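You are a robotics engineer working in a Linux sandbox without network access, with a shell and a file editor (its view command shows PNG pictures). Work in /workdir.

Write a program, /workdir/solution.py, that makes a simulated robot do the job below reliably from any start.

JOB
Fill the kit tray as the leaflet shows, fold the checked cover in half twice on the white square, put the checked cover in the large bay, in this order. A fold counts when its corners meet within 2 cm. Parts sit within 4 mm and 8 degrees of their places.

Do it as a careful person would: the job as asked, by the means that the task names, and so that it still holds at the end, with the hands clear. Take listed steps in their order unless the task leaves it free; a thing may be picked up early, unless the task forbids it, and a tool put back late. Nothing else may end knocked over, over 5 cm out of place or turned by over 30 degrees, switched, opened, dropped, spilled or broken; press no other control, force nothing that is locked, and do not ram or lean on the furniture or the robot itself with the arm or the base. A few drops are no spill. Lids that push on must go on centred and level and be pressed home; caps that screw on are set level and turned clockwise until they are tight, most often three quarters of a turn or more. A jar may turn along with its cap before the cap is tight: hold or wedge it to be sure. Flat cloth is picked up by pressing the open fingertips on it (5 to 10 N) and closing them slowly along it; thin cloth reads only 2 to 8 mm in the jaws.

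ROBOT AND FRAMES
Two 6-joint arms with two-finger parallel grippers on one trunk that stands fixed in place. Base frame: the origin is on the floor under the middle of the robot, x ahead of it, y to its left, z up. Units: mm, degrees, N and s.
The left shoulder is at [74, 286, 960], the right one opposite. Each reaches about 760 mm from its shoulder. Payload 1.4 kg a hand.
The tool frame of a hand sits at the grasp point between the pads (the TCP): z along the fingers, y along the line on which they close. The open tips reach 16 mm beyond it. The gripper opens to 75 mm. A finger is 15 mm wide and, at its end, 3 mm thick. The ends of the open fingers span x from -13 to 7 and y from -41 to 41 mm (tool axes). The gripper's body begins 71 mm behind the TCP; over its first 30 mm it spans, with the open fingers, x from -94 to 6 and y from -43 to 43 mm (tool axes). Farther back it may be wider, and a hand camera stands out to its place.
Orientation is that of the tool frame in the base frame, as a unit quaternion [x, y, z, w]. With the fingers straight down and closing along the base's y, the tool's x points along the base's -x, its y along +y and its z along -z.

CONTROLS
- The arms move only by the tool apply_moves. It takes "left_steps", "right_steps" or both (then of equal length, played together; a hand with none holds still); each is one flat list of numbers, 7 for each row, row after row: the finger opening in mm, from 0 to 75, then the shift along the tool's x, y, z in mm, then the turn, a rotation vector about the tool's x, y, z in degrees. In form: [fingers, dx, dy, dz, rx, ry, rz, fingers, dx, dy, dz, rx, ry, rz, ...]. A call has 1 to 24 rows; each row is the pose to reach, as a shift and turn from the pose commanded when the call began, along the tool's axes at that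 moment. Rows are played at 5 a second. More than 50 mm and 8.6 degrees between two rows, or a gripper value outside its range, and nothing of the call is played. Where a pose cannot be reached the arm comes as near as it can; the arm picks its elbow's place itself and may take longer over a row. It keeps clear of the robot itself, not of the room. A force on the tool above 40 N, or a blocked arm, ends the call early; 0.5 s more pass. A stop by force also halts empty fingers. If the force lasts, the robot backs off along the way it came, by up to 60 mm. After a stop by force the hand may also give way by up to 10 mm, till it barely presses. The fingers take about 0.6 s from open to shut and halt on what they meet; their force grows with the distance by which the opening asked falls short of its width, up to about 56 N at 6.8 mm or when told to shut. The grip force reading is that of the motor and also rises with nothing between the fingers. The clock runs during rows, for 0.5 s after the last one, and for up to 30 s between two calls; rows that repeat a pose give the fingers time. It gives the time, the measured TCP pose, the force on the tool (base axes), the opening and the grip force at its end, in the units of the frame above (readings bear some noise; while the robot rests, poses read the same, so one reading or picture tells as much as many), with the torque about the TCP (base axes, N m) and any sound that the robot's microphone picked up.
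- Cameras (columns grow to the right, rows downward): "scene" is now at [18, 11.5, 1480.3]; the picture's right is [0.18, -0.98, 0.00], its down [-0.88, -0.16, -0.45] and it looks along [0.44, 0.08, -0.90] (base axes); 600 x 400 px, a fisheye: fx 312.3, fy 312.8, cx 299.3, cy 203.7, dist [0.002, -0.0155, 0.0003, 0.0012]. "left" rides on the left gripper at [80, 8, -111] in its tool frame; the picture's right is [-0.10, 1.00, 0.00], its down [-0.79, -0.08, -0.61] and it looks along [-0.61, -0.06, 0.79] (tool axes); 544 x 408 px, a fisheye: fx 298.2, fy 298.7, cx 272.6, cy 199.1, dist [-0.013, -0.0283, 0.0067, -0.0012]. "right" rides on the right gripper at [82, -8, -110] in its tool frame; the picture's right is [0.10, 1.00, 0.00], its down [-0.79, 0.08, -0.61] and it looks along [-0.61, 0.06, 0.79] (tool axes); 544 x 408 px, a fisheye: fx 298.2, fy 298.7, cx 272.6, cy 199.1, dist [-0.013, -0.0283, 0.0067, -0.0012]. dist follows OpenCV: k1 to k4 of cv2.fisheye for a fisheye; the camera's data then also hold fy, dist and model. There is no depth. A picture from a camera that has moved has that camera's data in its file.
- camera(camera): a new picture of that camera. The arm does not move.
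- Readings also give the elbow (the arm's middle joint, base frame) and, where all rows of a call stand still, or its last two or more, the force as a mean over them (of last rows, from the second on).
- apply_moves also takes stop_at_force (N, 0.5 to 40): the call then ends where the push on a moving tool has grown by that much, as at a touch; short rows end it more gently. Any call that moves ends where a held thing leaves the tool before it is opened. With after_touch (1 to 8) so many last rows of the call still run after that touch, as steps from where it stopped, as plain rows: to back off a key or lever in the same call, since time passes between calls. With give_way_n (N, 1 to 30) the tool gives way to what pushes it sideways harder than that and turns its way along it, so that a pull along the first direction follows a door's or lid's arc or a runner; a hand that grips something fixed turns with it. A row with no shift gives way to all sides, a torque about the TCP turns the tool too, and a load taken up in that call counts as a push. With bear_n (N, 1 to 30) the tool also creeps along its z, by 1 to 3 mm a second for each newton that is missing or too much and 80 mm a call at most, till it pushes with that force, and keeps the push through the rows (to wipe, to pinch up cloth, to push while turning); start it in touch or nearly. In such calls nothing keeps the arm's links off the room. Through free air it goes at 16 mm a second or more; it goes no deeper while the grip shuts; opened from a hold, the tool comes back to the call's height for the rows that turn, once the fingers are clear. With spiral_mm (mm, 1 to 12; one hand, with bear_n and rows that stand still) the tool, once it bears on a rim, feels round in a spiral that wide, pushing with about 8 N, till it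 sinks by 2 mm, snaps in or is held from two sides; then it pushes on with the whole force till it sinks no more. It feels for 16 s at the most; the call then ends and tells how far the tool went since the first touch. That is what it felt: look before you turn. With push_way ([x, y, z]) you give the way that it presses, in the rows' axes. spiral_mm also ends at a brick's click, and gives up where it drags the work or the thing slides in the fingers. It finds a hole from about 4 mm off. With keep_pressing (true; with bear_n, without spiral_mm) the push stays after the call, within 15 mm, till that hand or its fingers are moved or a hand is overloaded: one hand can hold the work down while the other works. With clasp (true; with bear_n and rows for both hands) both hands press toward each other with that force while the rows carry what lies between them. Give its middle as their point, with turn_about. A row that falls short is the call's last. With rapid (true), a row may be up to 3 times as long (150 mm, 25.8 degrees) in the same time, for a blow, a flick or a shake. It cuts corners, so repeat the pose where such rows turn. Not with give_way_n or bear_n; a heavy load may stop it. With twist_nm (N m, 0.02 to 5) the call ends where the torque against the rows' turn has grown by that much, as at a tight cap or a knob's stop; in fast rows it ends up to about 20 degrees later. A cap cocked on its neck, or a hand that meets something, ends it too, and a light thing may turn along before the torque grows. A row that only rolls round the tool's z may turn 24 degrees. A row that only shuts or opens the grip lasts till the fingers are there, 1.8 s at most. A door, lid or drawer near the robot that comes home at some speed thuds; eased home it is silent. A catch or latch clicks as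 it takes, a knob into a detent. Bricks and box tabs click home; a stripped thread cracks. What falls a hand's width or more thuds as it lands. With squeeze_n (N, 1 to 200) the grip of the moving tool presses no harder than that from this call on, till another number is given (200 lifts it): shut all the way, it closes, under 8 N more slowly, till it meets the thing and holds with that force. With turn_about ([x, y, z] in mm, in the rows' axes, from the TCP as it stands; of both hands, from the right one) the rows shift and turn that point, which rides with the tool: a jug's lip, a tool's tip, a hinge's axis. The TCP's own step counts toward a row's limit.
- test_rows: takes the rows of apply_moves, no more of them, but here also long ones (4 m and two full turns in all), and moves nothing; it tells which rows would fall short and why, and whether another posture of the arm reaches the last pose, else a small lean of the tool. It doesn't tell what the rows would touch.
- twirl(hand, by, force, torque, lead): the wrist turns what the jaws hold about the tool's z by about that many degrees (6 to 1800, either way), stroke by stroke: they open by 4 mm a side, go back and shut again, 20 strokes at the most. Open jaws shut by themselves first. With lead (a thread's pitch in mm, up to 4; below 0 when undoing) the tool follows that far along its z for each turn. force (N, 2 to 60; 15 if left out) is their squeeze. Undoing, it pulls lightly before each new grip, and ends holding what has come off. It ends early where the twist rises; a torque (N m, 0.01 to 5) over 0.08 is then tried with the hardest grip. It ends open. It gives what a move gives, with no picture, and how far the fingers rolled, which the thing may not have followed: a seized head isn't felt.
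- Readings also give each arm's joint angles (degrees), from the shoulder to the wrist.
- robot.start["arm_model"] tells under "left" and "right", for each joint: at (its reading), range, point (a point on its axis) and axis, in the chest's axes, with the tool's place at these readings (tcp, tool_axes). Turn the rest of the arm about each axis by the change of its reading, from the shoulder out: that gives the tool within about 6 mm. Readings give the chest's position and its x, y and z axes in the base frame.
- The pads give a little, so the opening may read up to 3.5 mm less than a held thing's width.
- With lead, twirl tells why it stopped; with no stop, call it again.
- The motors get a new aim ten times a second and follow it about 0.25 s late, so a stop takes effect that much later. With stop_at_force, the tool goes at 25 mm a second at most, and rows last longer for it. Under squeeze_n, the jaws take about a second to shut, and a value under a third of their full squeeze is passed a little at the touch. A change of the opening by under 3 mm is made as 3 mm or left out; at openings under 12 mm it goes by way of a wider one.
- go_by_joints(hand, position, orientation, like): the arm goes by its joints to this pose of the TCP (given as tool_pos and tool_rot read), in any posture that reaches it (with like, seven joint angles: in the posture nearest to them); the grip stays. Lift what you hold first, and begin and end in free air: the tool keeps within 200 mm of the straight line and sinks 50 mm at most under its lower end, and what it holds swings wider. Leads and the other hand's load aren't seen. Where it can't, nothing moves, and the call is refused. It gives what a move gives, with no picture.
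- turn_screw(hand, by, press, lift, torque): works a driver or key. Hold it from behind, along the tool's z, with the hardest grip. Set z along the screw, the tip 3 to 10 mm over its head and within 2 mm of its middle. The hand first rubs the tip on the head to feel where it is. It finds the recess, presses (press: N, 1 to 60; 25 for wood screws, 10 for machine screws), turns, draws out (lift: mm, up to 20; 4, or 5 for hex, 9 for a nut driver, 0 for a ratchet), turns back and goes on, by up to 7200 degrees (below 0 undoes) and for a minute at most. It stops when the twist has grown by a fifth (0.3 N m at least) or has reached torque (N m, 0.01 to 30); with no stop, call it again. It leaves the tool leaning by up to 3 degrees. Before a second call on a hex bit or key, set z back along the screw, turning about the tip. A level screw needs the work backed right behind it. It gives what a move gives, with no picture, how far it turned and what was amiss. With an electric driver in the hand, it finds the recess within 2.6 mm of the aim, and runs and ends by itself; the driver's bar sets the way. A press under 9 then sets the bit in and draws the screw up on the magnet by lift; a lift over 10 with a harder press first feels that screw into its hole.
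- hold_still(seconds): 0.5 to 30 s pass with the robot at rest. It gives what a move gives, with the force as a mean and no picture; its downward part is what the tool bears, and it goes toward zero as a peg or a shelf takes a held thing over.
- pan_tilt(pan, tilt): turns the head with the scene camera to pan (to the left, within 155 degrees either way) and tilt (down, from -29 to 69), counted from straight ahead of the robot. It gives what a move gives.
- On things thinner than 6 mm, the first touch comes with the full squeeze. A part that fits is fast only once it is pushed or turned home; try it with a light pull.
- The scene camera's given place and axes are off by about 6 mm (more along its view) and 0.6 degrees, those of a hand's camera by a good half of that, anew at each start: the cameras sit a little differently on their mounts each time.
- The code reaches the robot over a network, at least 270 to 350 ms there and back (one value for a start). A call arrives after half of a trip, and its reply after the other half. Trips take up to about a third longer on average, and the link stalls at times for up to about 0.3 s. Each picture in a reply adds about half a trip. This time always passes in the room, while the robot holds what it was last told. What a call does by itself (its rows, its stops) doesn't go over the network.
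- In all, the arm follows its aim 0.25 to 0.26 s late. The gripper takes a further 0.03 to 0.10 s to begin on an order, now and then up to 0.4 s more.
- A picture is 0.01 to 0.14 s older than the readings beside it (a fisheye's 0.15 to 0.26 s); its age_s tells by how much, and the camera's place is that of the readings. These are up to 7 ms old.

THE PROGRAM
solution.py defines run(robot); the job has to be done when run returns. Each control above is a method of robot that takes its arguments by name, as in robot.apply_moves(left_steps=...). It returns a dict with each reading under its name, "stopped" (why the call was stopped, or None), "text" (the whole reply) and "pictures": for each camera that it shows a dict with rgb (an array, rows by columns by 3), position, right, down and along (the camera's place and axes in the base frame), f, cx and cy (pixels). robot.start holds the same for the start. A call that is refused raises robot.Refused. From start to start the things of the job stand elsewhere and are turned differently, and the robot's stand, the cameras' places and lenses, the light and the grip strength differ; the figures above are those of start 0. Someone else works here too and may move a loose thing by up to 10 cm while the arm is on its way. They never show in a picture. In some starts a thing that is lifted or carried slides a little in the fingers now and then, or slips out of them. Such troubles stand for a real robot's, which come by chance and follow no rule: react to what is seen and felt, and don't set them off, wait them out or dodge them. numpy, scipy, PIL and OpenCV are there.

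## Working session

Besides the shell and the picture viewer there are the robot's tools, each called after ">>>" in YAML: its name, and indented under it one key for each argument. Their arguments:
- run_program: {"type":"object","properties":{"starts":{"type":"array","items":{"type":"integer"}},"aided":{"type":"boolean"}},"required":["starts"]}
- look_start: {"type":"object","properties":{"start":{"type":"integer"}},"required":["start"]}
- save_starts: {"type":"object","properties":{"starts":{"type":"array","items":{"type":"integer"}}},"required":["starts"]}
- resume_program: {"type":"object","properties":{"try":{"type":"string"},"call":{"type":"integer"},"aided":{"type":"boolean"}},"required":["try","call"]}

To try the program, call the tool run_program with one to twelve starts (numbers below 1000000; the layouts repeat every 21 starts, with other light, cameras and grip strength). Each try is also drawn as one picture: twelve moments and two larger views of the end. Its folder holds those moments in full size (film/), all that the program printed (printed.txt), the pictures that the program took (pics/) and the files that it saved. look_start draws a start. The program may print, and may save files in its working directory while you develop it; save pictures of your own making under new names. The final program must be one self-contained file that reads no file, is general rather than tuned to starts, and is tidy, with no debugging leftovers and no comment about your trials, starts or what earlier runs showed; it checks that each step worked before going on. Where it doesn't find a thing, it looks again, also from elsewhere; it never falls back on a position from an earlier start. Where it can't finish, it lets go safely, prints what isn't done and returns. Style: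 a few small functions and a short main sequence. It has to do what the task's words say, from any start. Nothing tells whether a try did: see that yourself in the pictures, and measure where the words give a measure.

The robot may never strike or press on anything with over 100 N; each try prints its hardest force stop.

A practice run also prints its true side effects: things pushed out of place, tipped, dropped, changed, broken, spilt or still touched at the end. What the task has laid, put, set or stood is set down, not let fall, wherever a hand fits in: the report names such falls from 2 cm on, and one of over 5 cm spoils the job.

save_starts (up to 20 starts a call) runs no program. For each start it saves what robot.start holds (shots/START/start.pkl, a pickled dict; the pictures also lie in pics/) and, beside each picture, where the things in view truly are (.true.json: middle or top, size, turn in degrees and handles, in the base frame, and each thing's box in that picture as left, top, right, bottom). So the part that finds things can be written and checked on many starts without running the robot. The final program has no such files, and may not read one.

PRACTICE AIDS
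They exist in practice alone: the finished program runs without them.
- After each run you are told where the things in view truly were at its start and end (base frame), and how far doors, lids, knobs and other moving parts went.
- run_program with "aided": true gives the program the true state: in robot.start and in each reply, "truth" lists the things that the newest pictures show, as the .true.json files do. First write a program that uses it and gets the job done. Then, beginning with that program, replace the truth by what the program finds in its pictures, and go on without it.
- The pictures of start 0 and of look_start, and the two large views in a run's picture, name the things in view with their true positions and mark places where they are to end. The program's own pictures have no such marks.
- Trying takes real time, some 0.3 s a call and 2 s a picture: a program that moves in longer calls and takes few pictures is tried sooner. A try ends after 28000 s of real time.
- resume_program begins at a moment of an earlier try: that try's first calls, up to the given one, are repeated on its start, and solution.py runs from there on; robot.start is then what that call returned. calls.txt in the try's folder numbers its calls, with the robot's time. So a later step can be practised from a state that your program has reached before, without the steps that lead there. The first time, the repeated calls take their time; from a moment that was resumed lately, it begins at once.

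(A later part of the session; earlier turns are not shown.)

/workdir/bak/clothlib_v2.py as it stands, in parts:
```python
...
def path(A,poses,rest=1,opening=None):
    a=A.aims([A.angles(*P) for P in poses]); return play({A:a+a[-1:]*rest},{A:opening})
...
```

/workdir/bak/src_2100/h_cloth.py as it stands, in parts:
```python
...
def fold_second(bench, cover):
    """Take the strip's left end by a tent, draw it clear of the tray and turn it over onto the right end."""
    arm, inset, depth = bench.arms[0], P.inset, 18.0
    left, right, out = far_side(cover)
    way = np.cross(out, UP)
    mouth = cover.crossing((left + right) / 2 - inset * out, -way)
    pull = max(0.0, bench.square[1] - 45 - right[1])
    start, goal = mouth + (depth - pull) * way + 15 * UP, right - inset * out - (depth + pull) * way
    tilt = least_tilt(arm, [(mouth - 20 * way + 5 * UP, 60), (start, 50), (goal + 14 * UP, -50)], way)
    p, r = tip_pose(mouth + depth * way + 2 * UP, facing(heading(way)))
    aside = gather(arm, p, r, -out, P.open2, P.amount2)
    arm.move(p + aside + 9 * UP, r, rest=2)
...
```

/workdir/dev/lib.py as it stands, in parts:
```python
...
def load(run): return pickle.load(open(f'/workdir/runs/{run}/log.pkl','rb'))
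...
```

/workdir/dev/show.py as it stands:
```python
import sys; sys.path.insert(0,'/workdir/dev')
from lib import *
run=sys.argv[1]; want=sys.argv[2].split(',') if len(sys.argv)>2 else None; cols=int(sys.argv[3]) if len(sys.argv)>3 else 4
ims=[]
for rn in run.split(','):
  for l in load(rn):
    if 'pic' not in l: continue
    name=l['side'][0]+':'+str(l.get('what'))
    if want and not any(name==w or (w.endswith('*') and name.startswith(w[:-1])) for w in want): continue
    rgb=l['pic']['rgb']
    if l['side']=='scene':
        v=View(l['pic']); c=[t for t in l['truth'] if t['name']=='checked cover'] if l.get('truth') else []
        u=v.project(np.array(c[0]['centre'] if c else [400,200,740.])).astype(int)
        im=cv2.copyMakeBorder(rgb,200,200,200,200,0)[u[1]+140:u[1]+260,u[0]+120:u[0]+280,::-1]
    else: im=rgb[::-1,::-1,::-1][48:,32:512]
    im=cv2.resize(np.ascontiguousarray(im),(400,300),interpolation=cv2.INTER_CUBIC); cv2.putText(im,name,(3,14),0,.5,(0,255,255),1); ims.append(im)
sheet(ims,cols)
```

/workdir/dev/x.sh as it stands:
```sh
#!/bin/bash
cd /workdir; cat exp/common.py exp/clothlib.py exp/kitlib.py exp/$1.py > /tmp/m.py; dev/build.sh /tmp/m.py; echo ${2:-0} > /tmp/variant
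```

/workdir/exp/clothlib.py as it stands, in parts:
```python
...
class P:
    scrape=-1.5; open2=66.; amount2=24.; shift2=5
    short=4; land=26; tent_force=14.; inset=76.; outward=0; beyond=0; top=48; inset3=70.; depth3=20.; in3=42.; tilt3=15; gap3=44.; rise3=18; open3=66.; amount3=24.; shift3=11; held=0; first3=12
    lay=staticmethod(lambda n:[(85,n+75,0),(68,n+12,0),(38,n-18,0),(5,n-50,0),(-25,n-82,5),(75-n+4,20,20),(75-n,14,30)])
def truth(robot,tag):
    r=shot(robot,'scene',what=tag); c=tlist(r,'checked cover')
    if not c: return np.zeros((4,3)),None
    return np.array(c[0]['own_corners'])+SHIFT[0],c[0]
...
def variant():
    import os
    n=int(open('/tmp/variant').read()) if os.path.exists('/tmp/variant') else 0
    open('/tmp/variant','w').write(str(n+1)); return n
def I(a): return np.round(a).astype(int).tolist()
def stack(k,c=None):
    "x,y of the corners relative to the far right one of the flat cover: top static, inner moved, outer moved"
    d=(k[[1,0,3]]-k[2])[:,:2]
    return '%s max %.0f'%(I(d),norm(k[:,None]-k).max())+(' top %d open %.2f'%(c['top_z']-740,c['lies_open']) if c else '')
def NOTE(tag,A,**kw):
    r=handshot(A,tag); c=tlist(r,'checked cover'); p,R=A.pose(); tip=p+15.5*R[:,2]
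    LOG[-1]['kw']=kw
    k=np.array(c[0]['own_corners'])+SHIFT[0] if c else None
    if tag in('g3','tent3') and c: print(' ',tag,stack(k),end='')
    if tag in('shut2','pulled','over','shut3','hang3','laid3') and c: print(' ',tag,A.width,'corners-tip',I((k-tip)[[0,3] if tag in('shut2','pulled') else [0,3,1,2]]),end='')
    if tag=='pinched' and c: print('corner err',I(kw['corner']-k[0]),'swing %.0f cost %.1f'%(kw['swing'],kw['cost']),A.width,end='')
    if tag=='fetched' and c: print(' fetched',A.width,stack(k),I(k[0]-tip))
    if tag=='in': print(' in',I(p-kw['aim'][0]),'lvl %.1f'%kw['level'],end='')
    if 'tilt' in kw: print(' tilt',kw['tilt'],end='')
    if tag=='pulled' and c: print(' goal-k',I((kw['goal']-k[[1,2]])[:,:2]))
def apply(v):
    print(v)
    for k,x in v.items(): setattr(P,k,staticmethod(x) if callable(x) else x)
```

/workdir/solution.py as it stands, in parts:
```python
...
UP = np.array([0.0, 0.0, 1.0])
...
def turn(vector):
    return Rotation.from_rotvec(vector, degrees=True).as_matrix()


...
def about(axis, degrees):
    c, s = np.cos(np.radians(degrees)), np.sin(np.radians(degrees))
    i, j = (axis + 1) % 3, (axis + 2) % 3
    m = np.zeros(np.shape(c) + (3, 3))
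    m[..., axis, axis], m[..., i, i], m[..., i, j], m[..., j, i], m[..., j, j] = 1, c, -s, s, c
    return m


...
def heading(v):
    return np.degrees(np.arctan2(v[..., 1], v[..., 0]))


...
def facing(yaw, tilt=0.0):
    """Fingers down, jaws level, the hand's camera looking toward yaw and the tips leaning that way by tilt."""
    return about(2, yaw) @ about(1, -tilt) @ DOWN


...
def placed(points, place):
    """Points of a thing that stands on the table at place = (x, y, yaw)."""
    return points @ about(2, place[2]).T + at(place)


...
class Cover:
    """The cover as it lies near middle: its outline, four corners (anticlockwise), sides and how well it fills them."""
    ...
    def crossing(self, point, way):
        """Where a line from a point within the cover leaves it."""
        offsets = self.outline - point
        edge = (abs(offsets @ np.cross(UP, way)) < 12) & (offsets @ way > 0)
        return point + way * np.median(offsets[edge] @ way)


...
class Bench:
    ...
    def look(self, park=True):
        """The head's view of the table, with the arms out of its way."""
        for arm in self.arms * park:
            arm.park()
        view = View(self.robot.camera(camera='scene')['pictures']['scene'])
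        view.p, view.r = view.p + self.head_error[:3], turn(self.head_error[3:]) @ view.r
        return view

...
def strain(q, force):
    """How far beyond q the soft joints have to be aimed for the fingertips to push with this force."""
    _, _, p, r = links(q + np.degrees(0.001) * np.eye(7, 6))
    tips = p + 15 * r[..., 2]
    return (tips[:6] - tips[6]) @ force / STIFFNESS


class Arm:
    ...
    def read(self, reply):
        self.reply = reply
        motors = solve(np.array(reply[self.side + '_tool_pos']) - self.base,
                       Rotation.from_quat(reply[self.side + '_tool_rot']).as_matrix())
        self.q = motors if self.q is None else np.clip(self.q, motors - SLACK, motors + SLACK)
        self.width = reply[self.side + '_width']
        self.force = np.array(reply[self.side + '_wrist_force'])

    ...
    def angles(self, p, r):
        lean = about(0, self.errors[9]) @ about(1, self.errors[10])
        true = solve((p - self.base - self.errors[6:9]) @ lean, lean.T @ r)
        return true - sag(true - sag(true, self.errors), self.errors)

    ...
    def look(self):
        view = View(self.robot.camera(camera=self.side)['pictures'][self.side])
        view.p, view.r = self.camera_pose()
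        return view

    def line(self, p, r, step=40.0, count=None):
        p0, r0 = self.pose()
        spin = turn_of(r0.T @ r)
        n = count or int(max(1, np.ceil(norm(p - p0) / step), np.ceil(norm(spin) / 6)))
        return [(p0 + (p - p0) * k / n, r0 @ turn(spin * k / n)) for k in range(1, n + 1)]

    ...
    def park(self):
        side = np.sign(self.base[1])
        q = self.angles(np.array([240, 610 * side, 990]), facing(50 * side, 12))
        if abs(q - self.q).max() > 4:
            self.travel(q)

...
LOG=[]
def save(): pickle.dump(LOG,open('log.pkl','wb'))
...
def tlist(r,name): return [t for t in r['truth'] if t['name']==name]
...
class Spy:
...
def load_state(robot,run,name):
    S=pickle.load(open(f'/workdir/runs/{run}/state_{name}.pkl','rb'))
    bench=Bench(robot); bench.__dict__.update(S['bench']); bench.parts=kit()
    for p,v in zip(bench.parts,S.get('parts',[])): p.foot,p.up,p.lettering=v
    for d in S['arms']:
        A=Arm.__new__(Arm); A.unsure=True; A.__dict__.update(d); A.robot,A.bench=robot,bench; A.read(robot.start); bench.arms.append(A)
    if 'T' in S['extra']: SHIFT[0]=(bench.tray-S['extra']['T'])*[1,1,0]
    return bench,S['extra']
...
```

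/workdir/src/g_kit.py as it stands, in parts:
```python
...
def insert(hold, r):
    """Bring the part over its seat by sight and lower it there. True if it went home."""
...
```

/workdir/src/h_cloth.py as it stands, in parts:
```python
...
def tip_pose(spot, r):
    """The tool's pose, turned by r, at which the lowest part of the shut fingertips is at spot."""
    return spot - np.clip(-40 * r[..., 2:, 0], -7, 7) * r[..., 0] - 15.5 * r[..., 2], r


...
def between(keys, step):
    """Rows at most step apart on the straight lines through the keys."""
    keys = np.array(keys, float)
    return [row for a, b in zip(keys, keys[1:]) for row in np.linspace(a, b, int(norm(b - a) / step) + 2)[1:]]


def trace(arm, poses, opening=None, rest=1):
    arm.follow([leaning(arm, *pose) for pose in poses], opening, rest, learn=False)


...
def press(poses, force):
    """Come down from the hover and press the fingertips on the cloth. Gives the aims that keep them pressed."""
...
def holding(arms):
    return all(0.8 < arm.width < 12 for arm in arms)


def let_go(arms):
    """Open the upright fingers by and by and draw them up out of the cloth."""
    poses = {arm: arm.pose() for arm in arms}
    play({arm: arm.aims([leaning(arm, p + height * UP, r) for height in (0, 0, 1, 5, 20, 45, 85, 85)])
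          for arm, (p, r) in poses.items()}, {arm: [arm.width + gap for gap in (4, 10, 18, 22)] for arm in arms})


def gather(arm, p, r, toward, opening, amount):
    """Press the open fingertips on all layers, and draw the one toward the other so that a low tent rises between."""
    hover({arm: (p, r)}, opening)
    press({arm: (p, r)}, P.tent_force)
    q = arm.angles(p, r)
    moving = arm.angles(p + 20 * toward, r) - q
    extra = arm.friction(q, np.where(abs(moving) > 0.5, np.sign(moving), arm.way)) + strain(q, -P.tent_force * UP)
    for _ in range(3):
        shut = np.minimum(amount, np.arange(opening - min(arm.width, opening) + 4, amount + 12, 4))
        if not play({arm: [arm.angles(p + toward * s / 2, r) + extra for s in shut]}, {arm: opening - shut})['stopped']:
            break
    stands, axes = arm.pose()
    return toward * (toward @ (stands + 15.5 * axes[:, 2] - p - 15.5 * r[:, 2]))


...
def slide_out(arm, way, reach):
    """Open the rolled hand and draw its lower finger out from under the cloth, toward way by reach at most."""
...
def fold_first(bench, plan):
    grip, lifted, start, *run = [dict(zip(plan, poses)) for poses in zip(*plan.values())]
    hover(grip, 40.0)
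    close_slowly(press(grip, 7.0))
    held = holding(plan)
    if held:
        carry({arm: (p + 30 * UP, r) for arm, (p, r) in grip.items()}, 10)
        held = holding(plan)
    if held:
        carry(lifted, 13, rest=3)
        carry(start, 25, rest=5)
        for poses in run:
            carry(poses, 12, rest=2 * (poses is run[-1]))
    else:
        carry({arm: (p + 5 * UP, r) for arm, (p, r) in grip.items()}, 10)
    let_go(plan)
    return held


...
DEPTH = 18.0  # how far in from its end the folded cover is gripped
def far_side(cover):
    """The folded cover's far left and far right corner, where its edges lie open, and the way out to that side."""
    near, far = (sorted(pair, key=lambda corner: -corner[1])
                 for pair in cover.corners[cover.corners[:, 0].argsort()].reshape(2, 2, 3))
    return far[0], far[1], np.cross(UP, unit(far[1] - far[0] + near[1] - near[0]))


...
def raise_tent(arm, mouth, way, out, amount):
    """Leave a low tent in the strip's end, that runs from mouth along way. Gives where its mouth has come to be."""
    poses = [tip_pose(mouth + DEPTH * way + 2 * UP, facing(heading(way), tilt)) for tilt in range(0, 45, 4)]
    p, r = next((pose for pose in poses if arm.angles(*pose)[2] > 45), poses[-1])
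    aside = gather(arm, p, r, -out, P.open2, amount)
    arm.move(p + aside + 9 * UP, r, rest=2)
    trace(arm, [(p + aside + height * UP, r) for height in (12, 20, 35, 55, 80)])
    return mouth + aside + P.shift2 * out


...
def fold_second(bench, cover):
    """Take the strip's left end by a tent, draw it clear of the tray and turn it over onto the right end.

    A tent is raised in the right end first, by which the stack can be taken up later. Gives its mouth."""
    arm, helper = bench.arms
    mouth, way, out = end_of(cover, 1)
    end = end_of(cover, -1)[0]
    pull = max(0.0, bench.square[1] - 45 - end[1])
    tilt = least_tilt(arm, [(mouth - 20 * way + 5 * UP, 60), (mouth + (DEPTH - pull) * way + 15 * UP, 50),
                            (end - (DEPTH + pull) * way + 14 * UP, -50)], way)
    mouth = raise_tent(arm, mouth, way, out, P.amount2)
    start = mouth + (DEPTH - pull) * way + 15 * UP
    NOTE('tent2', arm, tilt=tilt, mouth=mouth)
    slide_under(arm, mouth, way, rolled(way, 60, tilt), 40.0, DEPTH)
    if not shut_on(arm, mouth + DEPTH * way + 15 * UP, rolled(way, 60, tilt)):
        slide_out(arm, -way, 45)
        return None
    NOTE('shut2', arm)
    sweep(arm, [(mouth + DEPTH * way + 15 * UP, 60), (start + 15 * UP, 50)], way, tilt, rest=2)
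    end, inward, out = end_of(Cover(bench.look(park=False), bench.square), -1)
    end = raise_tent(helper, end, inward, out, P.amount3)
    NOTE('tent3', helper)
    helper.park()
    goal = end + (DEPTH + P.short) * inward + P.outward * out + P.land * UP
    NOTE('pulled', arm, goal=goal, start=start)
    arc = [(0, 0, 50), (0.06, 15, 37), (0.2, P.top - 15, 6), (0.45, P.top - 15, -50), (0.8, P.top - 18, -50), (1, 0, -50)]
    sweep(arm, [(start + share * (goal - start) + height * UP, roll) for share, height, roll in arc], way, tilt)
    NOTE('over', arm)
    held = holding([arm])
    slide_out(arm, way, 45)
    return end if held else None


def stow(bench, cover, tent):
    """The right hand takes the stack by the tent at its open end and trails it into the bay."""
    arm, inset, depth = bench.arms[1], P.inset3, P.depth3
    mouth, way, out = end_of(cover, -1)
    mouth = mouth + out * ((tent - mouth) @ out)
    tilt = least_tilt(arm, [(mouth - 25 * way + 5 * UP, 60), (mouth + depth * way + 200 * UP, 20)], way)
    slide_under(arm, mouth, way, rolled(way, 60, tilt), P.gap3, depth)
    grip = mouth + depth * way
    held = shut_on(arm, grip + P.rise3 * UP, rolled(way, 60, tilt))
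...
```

>>> resume_program:
  try: "073_start9"
  call: 107
  aided: true

```text
start 9: the program ran to its end; ended at 314 s after 28 calls; force stops 0; side effects: none; picture: runs/112_start9/film.png
truly, at the start (base frame, mm): thread spool middle [698.0, -395.0, 768.0], turned 22.0 degrees; thread spool middle [553.0, -143.0, 768.0], turned -168.0 degrees; braid reel middle [395.0, -449.0, 760.0], turned -39.0 degrees; needle tube middle [520.0, -239.0, 769.0], turned -92.0 degrees; button tin middle [634.0, 46.0, 760.0], turned 123.0 degrees; pincushion middle [612.0, -322.0, 763.0], turned -173.0 degrees; checked cover middle [429.0, 167.0, 741.0], its own corners [[261.0, 311.0, 741.0], [285.0, 10.0, 742.0], [588.0, 28.0, 741.0], [564.0, 330.0, 741.0]], 100% lying open; white square top [435.0, 140.0, 740.0], turned -90.0 degrees; large bay top [375.0, -290.0, 745.0], turned -90.0 degrees; kit tray middle [375.0, -225.0, 758.0], turned -90.0 degrees
truly, at the end (base frame, mm): thread spool middle [698.0, -395.0, 768.0], turned 22.0 degrees; thread spool middle [553.0, -143.0, 768.0], turned -168.0 degrees; braid reel middle [395.0, -449.0, 760.0], turned -39.0 degrees; needle tube middle [520.0, -239.0, 769.0], turned -92.0 degrees; button tin middle [634.0, 46.0, 760.0], turned 123.0 degrees; pincushion middle [612.0, -322.0, 763.0], turned -173.0 degrees; checked cover middle [353.0, 161.0, 747.0], its own corners [[427.0, 91.0, 743.0], [427.0, 102.0, 741.0], [431.0, 100.0, 742.0], [435.0, 105.0, 743.0]], 26% lying open; white square top [435.0, 140.0, 740.0], turned -90.0 degrees; large bay top [375.0, -290.0, 745.0], turned -90.0 degrees; fabric roll middle [380.0, 905.0, 775.0], turned -90.0 degrees; fabric roll middle [455.0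, 905.0, 775.0], turned -90.0 degrees; fabric roll middle [380.0, 980.0, 775.0], turned -90.0 degrees
{'inside': 35, 'outside': 10, 'f': 10, 'pin': 1, 'at': 0.45}
  pressed 44.6 [132, -73, 1] [[-4, 3, -1], [-2, -3, 1], [-9, 1, 4]]
  shut0 20.9 [119, -73, 1] [[-3, 3, -1], [0, -3, 2], [-7, 1, 4]]
  shut1 7.6 [111, -75, 0] [[-3, 3, -1], [0, -3, 2], [-7, 0, 4]]
  hang 4.9 [-11, -24, -141] [[-6, 1, 2], [19, 2, 5], [32, -9, 12]]
  laid 5.0 [121, -67, -8] [[-4, 2, -1], [4, 6, 1], [-4, -9, 1]]
=> [[-4, 2], [-4, -9], [4, 5]] max 16 top 33 open 0.26
```

>>> resume_program:
  try: "074_start1"
  call: 107
  aided: true

```text
start 1: the program ran to its end; ended at 322 s after 28 calls; force stops 0; side effects: none; picture: runs/113_start1/film.png
truly, at the start (base frame, mm): thread spool middle [525.0, -154.0, 768.0], turned -146.0 degrees; thread spool middle [674.0, -300.0, 768.0], turned -95.0 degrees; braid reel middle [589.0, -328.0, 760.0], turned -99.0 degrees; needle tube middle [514.0, -433.0, 769.0], turned -73.0 degrees; button tin middle [587.0, -66.0, 760.0], turned 68.0 degrees; pincushion middle [568.0, -243.0, 763.0], turned 92.0 degrees; checked cover middle [466.0, 197.0, 741.0], its own corners [[303.0, 347.0, 741.0], [316.0, 45.0, 742.0], [620.0, 53.0, 741.0], [606.0, 355.0, 741.0]], 100% lying open; white square top [435.0, 190.0, 740.0], turned -90.0 degrees; large bay top [375.0, -240.0, 745.0], turned -90.0 degrees; kit tray middle [375.0, -175.0, 758.0], turned -90.0 degrees
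truly, at the end (base frame, mm): thread spool middle [525.0, -154.0, 768.0], turned -146.0 degrees; thread spool middle [674.0, -300.0, 768.0], turned -95.0 degrees; braid reel middle [589.0, -328.0, 760.0], turned -99.0 degrees; needle tube middle [514.0, -433.0, 769.0], turned -73.0 degrees; button tin middle [587.0, -66.0, 760.0], turned 68.0 degrees; pincushion middle [568.0, -243.0, 763.0], turned 92.0 degrees; checked cover middle [354.0, 209.0, 747.0], its own corners [[428.0, 145.0, 745.0], [385.0, 192.0, 741.0], [431.0, 140.0, 741.0], [427.0, 141.0, 743.0]], 26% lying open; white square top [435.0, 190.0, 740.0], turned -90.0 degrees; large bay top [375.0, -240.0, 745.0], turned -90.0 degrees; fabric roll middle [380.0, 955.0, 775.0], turned -90.0 degrees
{'inside': 50, 'outside': 10, 'f': 10, 'pin': 1, 'at': 0.45}
  pressed 60.3 [125, -71, 1] [[-2, 4, -1], [-2, 5, 2], [-2, 7, 4]]
  shut0 28.1 [107, -73, 1] [[-2, 4, -1], [-1, 5, 2], [0, 7, 3]]
  shut1 5.9 [101, -71, 0] [[-3, 4, -1], [-2, 5, 2], [-2, 8, 4]]
  hang 5.5 [8, -43, -125] [[-27, 29, -9], [23, -1, 15], [26, 1, 17]]
  laid 5.5 [106, -71, -9] [[-46, 52, 0], [-4, 1, 2], [-5, 2, 4]]
=> [[-46, 52], [-3, 5], [-4, 1]] max 69 top 36 open 0.26
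```

>>> resume_program:
  try: "075_start2"
  call: 106
  aided: true

```text
start 2: the program ran to its end; ended at 316 s after 28 calls; force stops 0; side effects: none; picture: runs/114_start2/film.png
truly, at the start (base frame, mm): thread spool middle [500.0, -15.0, 768.0], turned 65.0 degrees; thread spool middle [560.0, -70.0, 768.0], turned -77.0 degrees; braid reel middle [584.0, 31.0, 760.0], turned 19.0 degrees; needle tube middle [577.0, 160.0, 769.0], turned 54.0 degrees; button tin middle [470.0, 76.0, 760.0], turned 22.0 degrees; pincushion middle [583.0, -137.0, 763.0], turned 15.0 degrees; checked cover middle [362.0, 318.0, 741.0], its own corners [[232.0, 498.0, 741.0], [184.0, 200.0, 742.0], [483.0, 145.0, 741.0], [531.0, 444.0, 741.0]], 100% lying open; white square top [385.0, 290.0, 740.0], turned -90.0 degrees; large bay top [325.0, -140.0, 745.0], turned -90.0 degrees; leaflet middle [738.0, 162.0, 873.0], turned -89.0 degrees; kit tray middle [325.0, -75.0, 758.0], turned -90.0 degrees
truly, at the end (base frame, mm): thread spool middle [500.0, -15.0, 768.0], turned 65.0 degrees; thread spool middle [560.0, -70.0, 768.0], turned -77.0 degrees; braid reel middle [584.0, 31.0, 760.0], turned 19.0 degrees; needle tube middle [577.0, 160.0, 769.0], turned 54.0 degrees; button tin middle [470.0, 76.0, 760.0], turned 22.0 degrees; pincushion middle [583.0, -137.0, 763.0], turned 15.0 degrees; checked cover middle [352.0, 321.0, 747.0], its own corners [[415.0, 243.0, 743.0], [391.0, 285.0, 741.0], [423.0, 248.0, 741.0], [416.0, 243.0, 741.0]], 26% lying open; white square top [385.0, 290.0, 740.0], turned -90.0 degrees; large bay top [325.0, -140.0, 745.0], turned -90.0 degrees
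{'inside': 62, 'outside': 10, 'f': 10, 'pin': 1, 'at': 0.45}
  pressed 72.2 [117, -75, 2] [[-4, 1, -1], [0, 0, 2], [0, -1, 4]]
  shut0 35.5 [101, -75, 3] [[-4, 2, -1], [0, 0, 2], [0, 0, 4]]
  shut1 7.2 [90, -74, 2] [[-5, 2, -1], [0, 0, 2], [0, 1, 4]]
  hang 4.8 [13, -38, -115] [[-8, 10, 1], [2, -7, 8], [2, -14, 14]]
  laid 4.8 [96, -73, -15] [[-36, 35, 0], [-6, -5, 0], [-10, -8, 0]]
=> [[-32, 37], [-8, -5], [-7, -5]] max 49 top 37 open 0.26
```

```bash
cd /workdir; rm -f m.png; python3 dev/show.py 112_start9,113_start1,114_start2 'r:shut0,r:shut1,r:hang,r:laid,s:3done' 5
```

```text
(no output)
```

View /workdir/m.png

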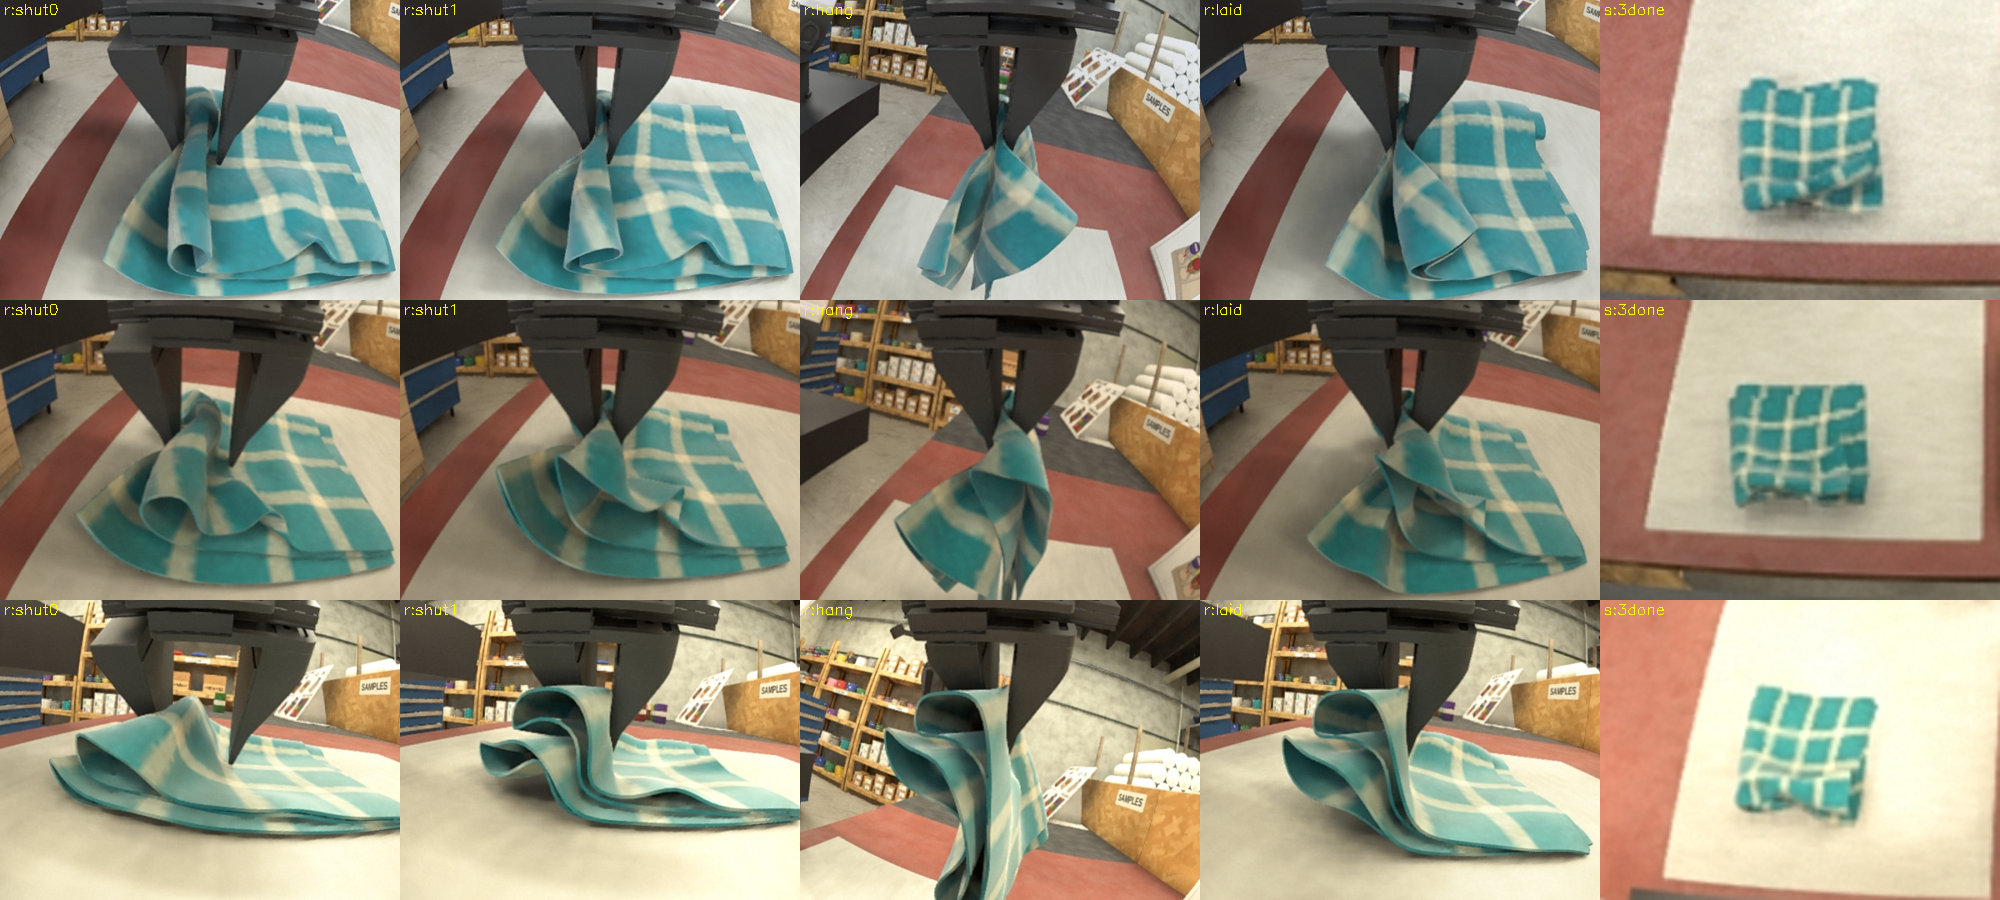

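```bash
cd /workdir; python3 - <<'E'
s=open('src/h_cloth.py').read()
# fold_second without the second tent
s=s.replace('''    """Take the strip's left end by a tent, draw it clear of the tray and turn it over onto the right end.

    A tent is raised in the right end first, by which the stack can be taken up later. Gives its mouth."""
    arm, helper = bench.arms
''','''    """Take the strip's left end by a tent, draw it clear of the tray and turn it over onto the right end."""
    arm = bench.arms[0]
''')
s=s.replace('''        slide_out(arm, -way, 45)
        return None
''','''        slide_out(arm, -way, 45)
        return False
''')
s=s.replace('''    end = raise_tent(helper, end, inward, out, P.amount3)
    NOTE('tent3', helper)
    helper.park()
''','').replace("return end if held else None","return held")
a=s.index('def stow')
s=s[:a]+'''def upright(arm, spot, way):
    """The fingertips on spot with the jaws level, leaning along way no more than the arm's reach needs."""
    poses = [tip_pose(spot, facing(heading(way), tilt)) for tilt in range(0, 45, 4)]
    return next((pose for pose in poses if arm.angles(*pose)[2] > 48), poses[-1])


def stow(bench, cover, inside):
    """Pinch the stack over its near edge, where all layers are creased, and trail it over the far wall into the bay."""
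    arm = bench.arms[1]
    left, right, out = far_side(cover)
    edge, opening = cover.crossing((left + right) / 2 - 76 * out, -out), inside + 10
    p, r = upright(arm, edge + (opening / 2 - 10) * out + 1.5 * UP, np.cross(UP, out))
    r = turn(np.cross(out, UP) * np.degrees(3 / opening)) @ r
    gather(arm, p, r, out, opening, opening + 8, 10.0)
    p = p + out * opening / 2
    NOTE('shut3', arm, tilt=round(np.degrees(np.arccos(-r[2, 2]))))
    trace(arm, [(p + ahead * out + height * UP, r) for ahead, height in between([(0, 0), (4, 30), (25, 70)], 12)], rest=2)
    NOTE('lift3', arm)
    trace(arm, [(p + ahead * out + height * UP, r) for ahead, height in between([(25, 70), (65, 130), (90, 200)], 15)])
    NOTE('hang3', arm)
    r = about(2, bench.tray[2] - heading(out)) @ r
    poses = [tip_pose(placed(np.array([x, -65, height]), bench.tray), r) for x, height in between(P.lay, 10)]
    trace(arm, arm.line(poses[0][0] + 30 * UP, r, 25) + poses[:1], rest=4)
    NOTE('start3', arm)
    trace(arm, poses[:P.mid])
    NOTE('mid3', arm)
    trace(arm, poses[P.mid:], rest=2)
    NOTE('laid3', arm)
    held = holding([arm])
    let_go([arm])
    return held
'''
s=s.replace('''    poses = [tip_pose(mouth + DEPTH * way + 2 * UP, facing(heading(way), tilt)) for tilt in range(0, 45, 4)]
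    p, r = next((pose for pose in poses if arm.angles(*pose)[2] > 45), poses[-1])
    aside = gather(arm, p, r, -out, P.open2, amount)''','''    p, r = upright(arm, mouth + DEPTH * way + 2 * UP, way)
    aside = gather(arm, p, r, -out, P.open2, amount, P.tent_force)''')
s=s.replace("def gather(arm, p, r, toward, opening, amount):","def gather(arm, p, r, toward, opening, amount, force):").replace("press({arm: (p, r)}, P.tent_force)","press({arm: (p, r)}, force)").replace("strain(q, -P.tent_force * UP)","strain(q, -force * UP)")
s=s.replace('''        shut = np.minimum(amount, np.arange(opening - min(arm.width, opening) + 4, amount + 12, 4))''','''        shut = np.minimum(min(amount, opening), np.arange(opening - min(arm.width, opening) + 4, amount + 12, 4))''')
open('src/h_cloth.py','w').write(s)
s=open('exp/clothlib.py').read()
s=s.replace("short=4; land=26;","short=0; land=14; mid=18;")
import re
s=re.sub(r"    lay=staticmethod.*","    lay=[(225,165),(195,125),(165,105),(70,100),(20,80),(-25,50),(-52,13)]",s)
s=s.replace("'shut3','hang3','laid3')","'hang3','start3','mid3','laid3')").replace("    if tag=='pinched'","    if tag in('shut3','lift3'): print(' ',tag,A.width,end='')\n    if tag=='pinched'")
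open('exp/clothlib.py','w').write(s)
E
cat > exp/k5.py <<'E'
VAR=[('073_start9',dict(inside=45)),('074_start1',dict(inside=45)),('075_start2',dict(inside=45))]
def run(robot):
  try:
    name,a=VAR[variant()]; apply(a)
    robot=Spy(robot); bench,ex=load_state(robot,name,'folded')
    cover=Cover(bench.look(),bench.square)
    ok=stow(bench,cover,P.inside); bench.look(); k,c=truth(robot,'3done')
    b=np.array(tlist(LOG[-1],'large bay')[0]['top']); print('\n=>',ok,stack(k,c),'in bay',I(np.array(c['corners'])-b))
  finally: save()
E
dev/x.sh k5; python3 -m py_compile solution.py && echo ok
```

```text
1662 solution.py
ok
```

>>> resume_program:
  try: "073_start9"
  call: 107
  aided: true

```text
start 9: the program ran to its end; ended at 320 s after 25 calls; force stops 0; side effects: none; picture: runs/115_start9/film.png
truly, at the start (base frame, mm): thread spool middle [698.0, -395.0, 768.0], turned 22.0 degrees; thread spool middle [553.0, -143.0, 768.0], turned -168.0 degrees; braid reel middle [395.0, -449.0, 760.0], turned -39.0 degrees; needle tube middle [520.0, -239.0, 769.0], turned -92.0 degrees; button tin middle [634.0, 46.0, 760.0], turned 123.0 degrees; pincushion middle [612.0, -322.0, 763.0], turned -173.0 degrees; checked cover middle [429.0, 167.0, 741.0], its own corners [[261.0, 311.0, 741.0], [285.0, 10.0, 742.0], [588.0, 28.0, 741.0], [564.0, 330.0, 741.0]], 100% lying open; white square top [435.0, 140.0, 740.0], turned -90.0 degrees; large bay top [375.0, -290.0, 745.0], turned -90.0 degrees; kit tray middle [375.0, -225.0, 758.0], turned -90.0 degrees
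truly, at the end (base frame, mm): thread spool middle [698.0, -395.0, 768.0], turned 22.0 degrees; thread spool middle [553.0, -143.0, 768.0], turned -168.0 degrees; braid reel middle [395.0, -449.0, 760.0], turned -39.0 degrees; needle tube middle [520.0, -239.0, 769.0], turned -92.0 degrees; button tin middle [634.0, 46.0, 760.0], turned 123.0 degrees; pincushion middle [612.0, -322.0, 763.0], turned -173.0 degrees; checked cover middle [360.0, -294.0, 753.0], its own corners [[424.0, -369.0, 748.0], [447.0, -344.0, 746.0], [438.0, -357.0, 746.0], [426.0, -369.0, 746.0]], 25% lying open; white square top [435.0, 140.0, 740.0], turned -90.0 degrees; large bay top [375.0, -290.0, 745.0], turned -90.0 degrees; fabric roll middle [380.0, 905.0, 775.0], turned -90.0 degrees; fabric roll middle [455.0, 905.0, 775.0], turned -90.0 degrees; fabric roll middle [380.0, 980.0, 775.0], turned -90.0 degrees
{'inside': 45}
  shut3 8.5 tilt 20  lift3 8.3  hang3 8.3 corners-tip [[8, -47, -117], [-3, -53, -120], [-16, -24, -138], [-11, -36, -131]]  start3 8.3 corners-tip [[3, -74, -104], [-9, -78, -105], [-45, -33, -132], [-11, -63, -122]]  mid3 8.3 corners-tip [[39, -77, -97], [36, -80, -99], [12, -13, -102], [46, -73, -102]]  laid3 8.3 corners-tip [[102, -84, -6], [103, -84, -8], [125, -61, -8], [116, -73, -8]]
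=> True [[9, 13], [-14, -12], [-12, -12]] max 34 top 43 open 0.25 in bay [[-85, 56, 12], [-95, -68, 13], [51, -79, 1], [47, 76, 11]]
```

>>> resume_program:
  try: "074_start1"
  call: 107
  aided: true

```text
start 1: the program ran to its end; ended at 325 s after 25 calls; force stops 0; side effects: none; picture: runs/116_start1/film.png
truly, at the start (base frame, mm): thread spool middle [525.0, -154.0, 768.0], turned -146.0 degrees; thread spool middle [674.0, -300.0, 768.0], turned -95.0 degrees; braid reel middle [589.0, -328.0, 760.0], turned -99.0 degrees; needle tube middle [514.0, -433.0, 769.0], turned -73.0 degrees; button tin middle [587.0, -66.0, 760.0], turned 68.0 degrees; pincushion middle [568.0, -243.0, 763.0], turned 92.0 degrees; checked cover middle [466.0, 197.0, 741.0], its own corners [[303.0, 347.0, 741.0], [316.0, 45.0, 742.0], [620.0, 53.0, 741.0], [606.0, 355.0, 741.0]], 100% lying open; white square top [435.0, 190.0, 740.0], turned -90.0 degrees; large bay top [375.0, -240.0, 745.0], turned -90.0 degrees; kit tray middle [375.0, -175.0, 758.0], turned -90.0 degrees
truly, at the end (base frame, mm): thread spool middle [525.0, -154.0, 768.0], turned -146.0 degrees; thread spool middle [674.0, -300.0, 768.0], turned -95.0 degrees; braid reel middle [589.0, -328.0, 760.0], turned -99.0 degrees; needle tube middle [514.0, -433.0, 769.0], turned -73.0 degrees; button tin middle [587.0, -66.0, 760.0], turned 68.0 degrees; pincushion middle [568.0, -243.0, 763.0], turned 92.0 degrees; checked cover middle [358.0, -243.0, 754.0], its own corners [[423.0, -314.0, 750.0], [444.0, -300.0, 746.0], [442.0, -297.0, 748.0], [427.0, -310.0, 749.0]], 25% lying open; white square top [435.0, 190.0, 740.0], turned -90.0 degrees; large bay top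 [375.0, -240.0, 745.0], turned -90.0 degrees; fabric roll middle [380.0, 955.0, 775.0], turned -90.0 degrees
{'inside': 45}
  shut3 8.5 tilt 28  lift3 6.7  hang3 6.7 corners-tip [[16, -57, -109], [15, -47, -120], [-6, -30, -139], [0, -38, -134]]  start3 6.7 corners-tip [[6, -79, -96], [8, -71, -109], [-24, -55, -125], [1, -56, -126]]  mid3 6.7 corners-tip [[32, -81, -93], [40, -75, -97], [53, -58, -101], [56, -57, -100]]  laid3 6.7 corners-tip [[100, -77, -7], [104, -75, -8], [121, -64, -11], [119, -62, -9]]
=> True [[2, -3], [-19, -17], [-15, -13]] max 26 top 50 open 0.25 in bay [[53, 70, 9], [-95, 49, 14], [-81, -74, 1], [69, -60, 1]]
```

```bash
cd /workdir; rm -f m.png; python3 dev/show.py 115_start9,116_start1 'r:shut3,r:lift3,r:mid3,r:laid3,s:3done' 5; python3 - <<'E'
import sys; sys.path.insert(0,'dev')
class P: pass
from lib import *
for run in ('115_start9','116_start1'):
    for l in load(run):
        c=[t for t in l.get('truth') or [] if t['name']=='checked cover']
        if c and 'pose' in l:
            k=np.array(c[0]['own_corners']); print(l['what'],(k[[1,3,0]]-k[2]).tolist(),k[2],(l['pose'][0]+15.5*l['pose'][1][:,2]).round())
E
```

```text
shut3 [[-3.0, 3.0, -1.0], [1.0, -2.0, 2.0], [-6.0, 2.0, 4.0]] [420.  93. 742.] [323. 169. 742.]
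lift3 [[-3.0, 3.0, -1.0], [1.0, -3.0, 2.0], [-1.0, 0.0, 4.0]] [408.  93. 742.] [360. 172. 813.]
hang3 [[-5.0, 12.0, -7.0], [8.0, -17.0, 11.0], [19.0, -11.0, 14.0]] [413. 145. 815.] [426. 174. 946.]
start3 [[-34.0, 30.0, -10.0], [2.0, -15.0, 17.0], [14.0, -11.0, 18.0]] [ 581. -349.  768.] [ 593. -292.  890.]
mid3 [[-34.0, 60.0, 0.0], [-10.0, -7.0, 3.0], [-7.0, -4.0, 5.0]] [ 510. -358.  741.] [ 465. -292.  843.]
laid3 [[9.0, 12.0, 0.0], [-13.0, -11.0, 0.0], [-14.0, -11.0, 2.0]] [ 437. -356.  746.] [ 323. -290.  754.]
shut3 [[-3.0, 4.0, -1.0], [-2.0, 5.0, 2.0], [-1.0, 7.0, 3.0]] [419. 140. 742.] [327. 229. 742.]
lift3 [[-2.0, 4.0, -1.0], [-1.0, 4.0, 2.0], [4.0, 3.0, 4.0]] [418. 140. 742.] [367. 231. 810.]
hang3 [[-6.0, 8.0, -5.0], [15.0, -9.0, 14.0], [16.0, -19.0, 25.0]] [421. 186. 804.] [430. 234. 938.]
start3 [[-25.0, 1.0, 1.0], [7.0, -15.0, 17.0], [5.0, -23.0, 30.0]] [ 596. -295.  770.] [ 605. -230.  896.]
mid3 [[-3.0, -1.0, -1.0], [-16.0, -18.0, 3.0], [-24.0, -24.0, 7.0]] [ 520. -295.  742.] [ 474. -228.  842.]
laid3 [[2.0, -2.0, -2.0], [-15.0, -13.0, 1.0], [-19.0, -15.0, 2.0]] [ 442. -297.  748.] [ 333. -226.  757.]
```

View /workdir/m.png

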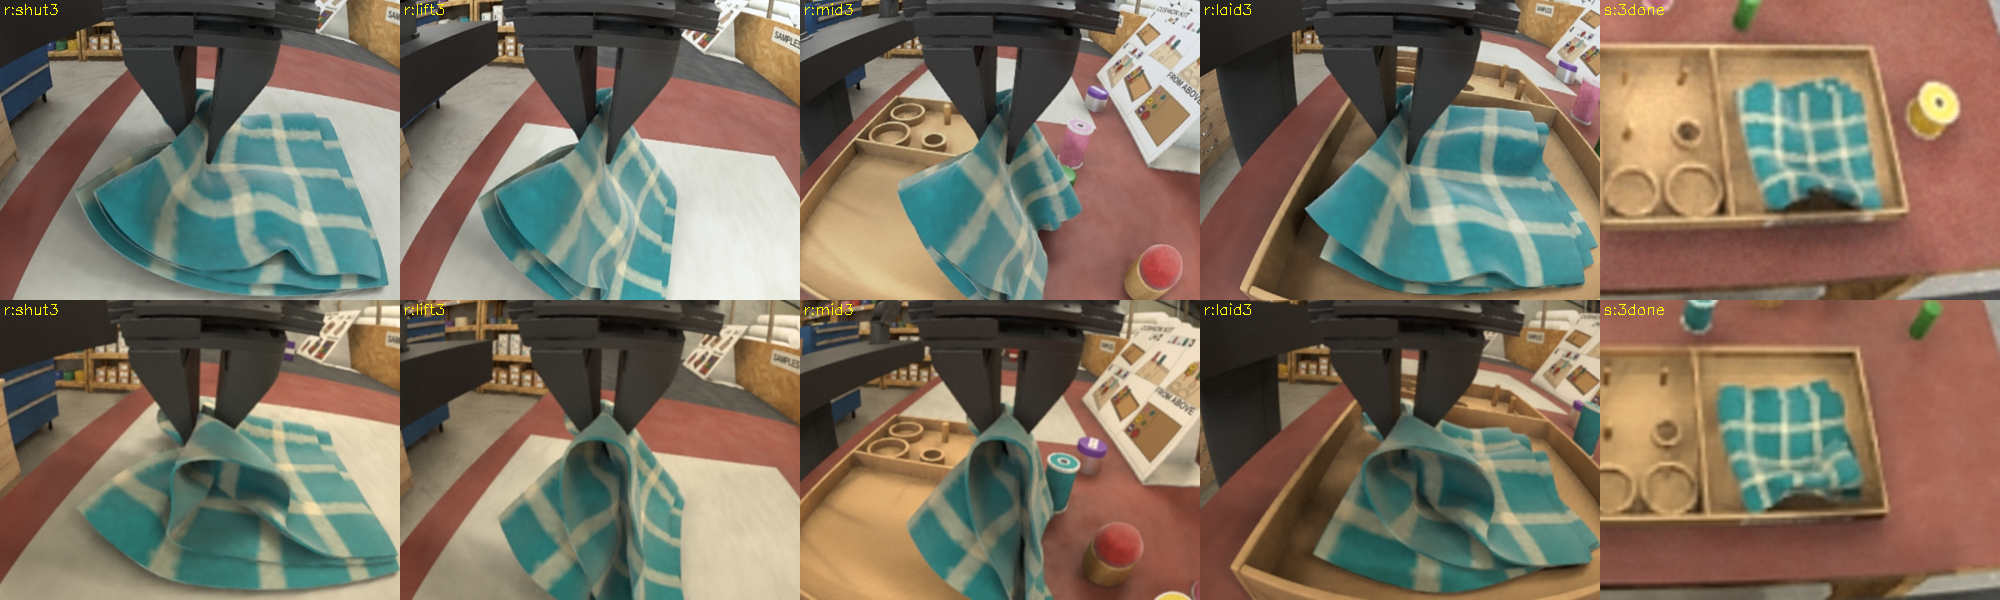

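```bash
cd /workdir; python3 - <<'E'
s=open('src/h_cloth.py').read()
a=s.index('def stow')
s=s[:a]+'''def stow(bench, cover, inside):
    """Pinch the stack over its near edge, where all layers are creased, and trail it over the far wall into the bay."""
    arm = bench.arms[1]
    left, right, out = far_side(cover)
    middle = (left + right) / 2 - 76 * out
    edge, opening = cover.crossing(middle + P.aside * np.cross(UP, out), -out), inside + 10
    jaws = about(2, -P.skew) @ out
    p, r = upright(arm, edge + (opening / 2 - 10) * jaws + 1.5 * UP, np.cross(UP, jaws))
    r = turn(np.cross(jaws, UP) * np.degrees(3 / opening)) @ r
    gather(arm, p, r, jaws, opening, opening + 8, 10.0)
    p = p + jaws * opening / 2
    NOTE('shut3', arm, tilt=round(np.degrees(np.arccos(-r[2, 2]))))
    back = about(2, -P.swing) @ out
    trace(arm, [(p + ahead * back + height * UP, r) for ahead, height in between([(0, 0), (4, 30), (25, 70)], 12)], rest=2)
    NOTE('lift3', arm)
    r = about(2, P.skew - P.swing) @ r
    trace(arm, [(p + ahead * back + height * UP, r) for ahead, height in between([(25, 70), (65, 130), (90, 220)], 15)])
    NOTE('hang3', arm)
    spin = about(2, bench.tray[2] - heading(out))
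    grip = placed(np.array([0, -65, 0]), bench.tray) + spin @ (edge + inside * jaws - middle)
    back, r = spin @ back, spin @ r
    poses = [tip_pose(grip + ahead * back + height * UP, r) for ahead, height in between(P.lay, 10)]
    trace(arm, arm.line(poses[0][0] + 30 * UP, r, 25) + poses[:1], rest=4)
    NOTE('start3', arm)
    trace(arm, poses[:P.mid])
    NOTE('mid3', arm)
    trace(arm, poses[P.mid:], rest=2)
    NOTE('laid3', arm)
    held = holding([arm])
    let_go([arm])
    return held
'''
open('src/h_cloth.py','w').write(s)
s=open('exp/clothlib.py').read()
s=s.replace("short=0;","aside=0; skew=0; swing=0; short=0;").replace("'hang3','start3','mid3','laid3')","'start3','mid3','laid3')")
open('exp/clothlib.py','w').write(s)
E
python3 - <<'E'
s=open('/workdir/exp/k5.py').read().split('\n',1)[1]
open('/workdir/exp/k5.py','w').write('''A=dict(inside=42,aside=35,skew=25,swing=35,mid=14,lay=[(220,175),(190,150),(125,138),(80,112),(40,78),(10,42),(-4,13)])
B=dict(inside=40,aside=0,mid=14,lay=[(215,150),(175,132),(115,122),(75,100),(40,70),(12,40),(-2,13)])
VAR=[('073_start9',A),('074_start1',A),('075_start2',B)]
'''+s)
E
dev/x.sh k5; python3 -m py_compile solution.py && echo ok
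```

```text
1670 solution.py
ok
```

>>> resume_program:
  try: "073_start9"
  call: 107
  aided: true

```text
start 9: the program ran to its end; ended at 318 s after 25 calls; force stops 0; side effects: none; picture: runs/117_start9/film.png
truly, at the start (base frame, mm): thread spool middle [698.0, -395.0, 768.0], turned 22.0 degrees; thread spool middle [553.0, -143.0, 768.0], turned -168.0 degrees; braid reel middle [395.0, -449.0, 760.0], turned -39.0 degrees; needle tube middle [520.0, -239.0, 769.0], turned -92.0 degrees; button tin middle [634.0, 46.0, 760.0], turned 123.0 degrees; pincushion middle [612.0, -322.0, 763.0], turned -173.0 degrees; checked cover middle [429.0, 167.0, 741.0], its own corners [[261.0, 311.0, 741.0], [285.0, 10.0, 742.0], [588.0, 28.0, 741.0], [564.0, 330.0, 741.0]], 100% lying open; white square top [435.0, 140.0, 740.0], turned -90.0 degrees; large bay top [375.0, -290.0, 745.0], turned -90.0 degrees; kit tray middle [375.0, -225.0, 758.0], turned -90.0 degrees
truly, at the end (base frame, mm): thread spool middle [698.0, -395.0, 768.0], turned 22.0 degrees; thread spool middle [553.0, -143.0, 768.0], turned -168.0 degrees; braid reel middle [395.0, -449.0, 760.0], turned -39.0 degrees; needle tube middle [520.0, -239.0, 769.0], turned -92.0 degrees; button tin middle [634.0, 46.0, 760.0], turned 123.0 degrees; pincushion middle [612.0, -322.0, 763.0], turned -173.0 degrees; checked cover middle [368.0, -313.0, 752.0], its own corners [[414.0, -391.0, 778.0], [438.0, -383.0, 764.0], [406.0, -392.0, 777.0], [413.0, -390.0, 776.0]], 26% lying open; white square top [435.0, 140.0, 740.0], turned -90.0 degrees; large bay top [375.0, -290.0, 745.0], turned -90.0 degrees; fabric roll middle [380.0, 905.0, 775.0], turned -90.0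 degrees; fabric roll middle [455.0, 905.0, 775.0], turned -90.0 degrees; fabric roll middle [380.0, 980.0, 775.0], turned -90.0 degrees
{'inside': 42, 'aside': 35, 'skew': 25, 'swing': 35, 'mid': 14, 'lay': [(220, 175), (190, 150), (125, 138), (80, 112), (40, 78), (10, 42), (-4, 13)]}
  shut3 3.8 tilt 24  lift3 3.8  start3 3.8 corners-tip [[-19, -47, -140], [-32, -42, -144], [-26, -1, -165], [-50, -26, -144]]  mid3 3.8 corners-tip [[22, -86, -123], [19, -86, -124], [39, -63, -126], [11, -87, -126]]  laid3 3.8 corners-tip [[78, -122, 21], [76, -122, 19], [102, -114, 9], [70, -124, 21]]
=> True [[32, 9], [8, 1], [7, 2]] max 36 top 43 open 0.26 in bay [[-54, 55, 13], [-95, -77, 8], [63, -93, 19], [83, 28, 4]]
```

>>> resume_program:
  try: "074_start1"
  call: 107
  aided: true

```text
start 1: the program ran to its end; ended at 325 s after 25 calls; force stops 0; side effects: none; picture: runs/118_start1/film.png
truly, at the start (base frame, mm): thread spool middle [525.0, -154.0, 768.0], turned -146.0 degrees; thread spool middle [674.0, -300.0, 768.0], turned -95.0 degrees; braid reel middle [589.0, -328.0, 760.0], turned -99.0 degrees; needle tube middle [514.0, -433.0, 769.0], turned -73.0 degrees; button tin middle [587.0, -66.0, 760.0], turned 68.0 degrees; pincushion middle [568.0, -243.0, 763.0], turned 92.0 degrees; checked cover middle [466.0, 197.0, 741.0], its own corners [[303.0, 347.0, 741.0], [316.0, 45.0, 742.0], [620.0, 53.0, 741.0], [606.0, 355.0, 741.0]], 100% lying open; white square top [435.0, 190.0, 740.0], turned -90.0 degrees; large bay top [375.0, -240.0, 745.0], turned -90.0 degrees; kit tray middle [375.0, -175.0, 758.0], turned -90.0 degrees
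truly, at the end (base frame, mm): thread spool middle [525.0, -154.0, 768.0], turned -146.0 degrees; thread spool middle [674.0, -300.0, 768.0], turned -95.0 degrees; braid reel middle [589.0, -328.0, 760.0], turned -99.0 degrees; needle tube middle [514.0, -433.0, 769.0], turned -73.0 degrees; button tin middle [587.0, -66.0, 760.0], turned 68.0 degrees; pincushion middle [568.0, -243.0, 763.0], turned 92.0 degrees; checked cover middle [386.0, -255.0, 754.0], its own corners [[418.0, -335.0, 769.0], [469.0, -294.0, 785.0], [455.0, -333.0, 763.0], [418.0, -339.0, 768.0]], 28% lying open; white square top [435.0, 190.0, 740.0], turned -90.0 degrees; large bay top [375.0, -240.0, 745.0], turned -90.0 degrees; fabric roll middle [380.0, 955.0, 775.0], turned -90.0 degrees
{'inside': 42, 'aside': 35, 'skew': 25, 'swing': 35, 'mid': 14, 'lay': [(220, 175), (190, 150), (125, 138), (80, 112), (40, 78), (10, 42), (-4, 13)]}
  shut3 6.3 tilt 32  lift3 3.3  start3 3.3 corners-tip [[-8, -44, -135], [-11, -47, -142], [4, 18, -168], [-32, -6, -168]]  mid3 3.3 corners-tip [[50, -80, -105], [49, -85, -109], [97, -27, -123], [73, -73, -124]]  laid3 3.3 corners-tip [[76, -114, 12], [75, -119, 11], [130, -74, 29], [113, -113, 6]]
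=> True [[14, 39], [-37, -2], [-37, -6]] max 70 top 45 open 0.28 in bay [[-47, 52, 12], [-87, -56, 15], [80, -93, 18], [84, 56, 11]]
```

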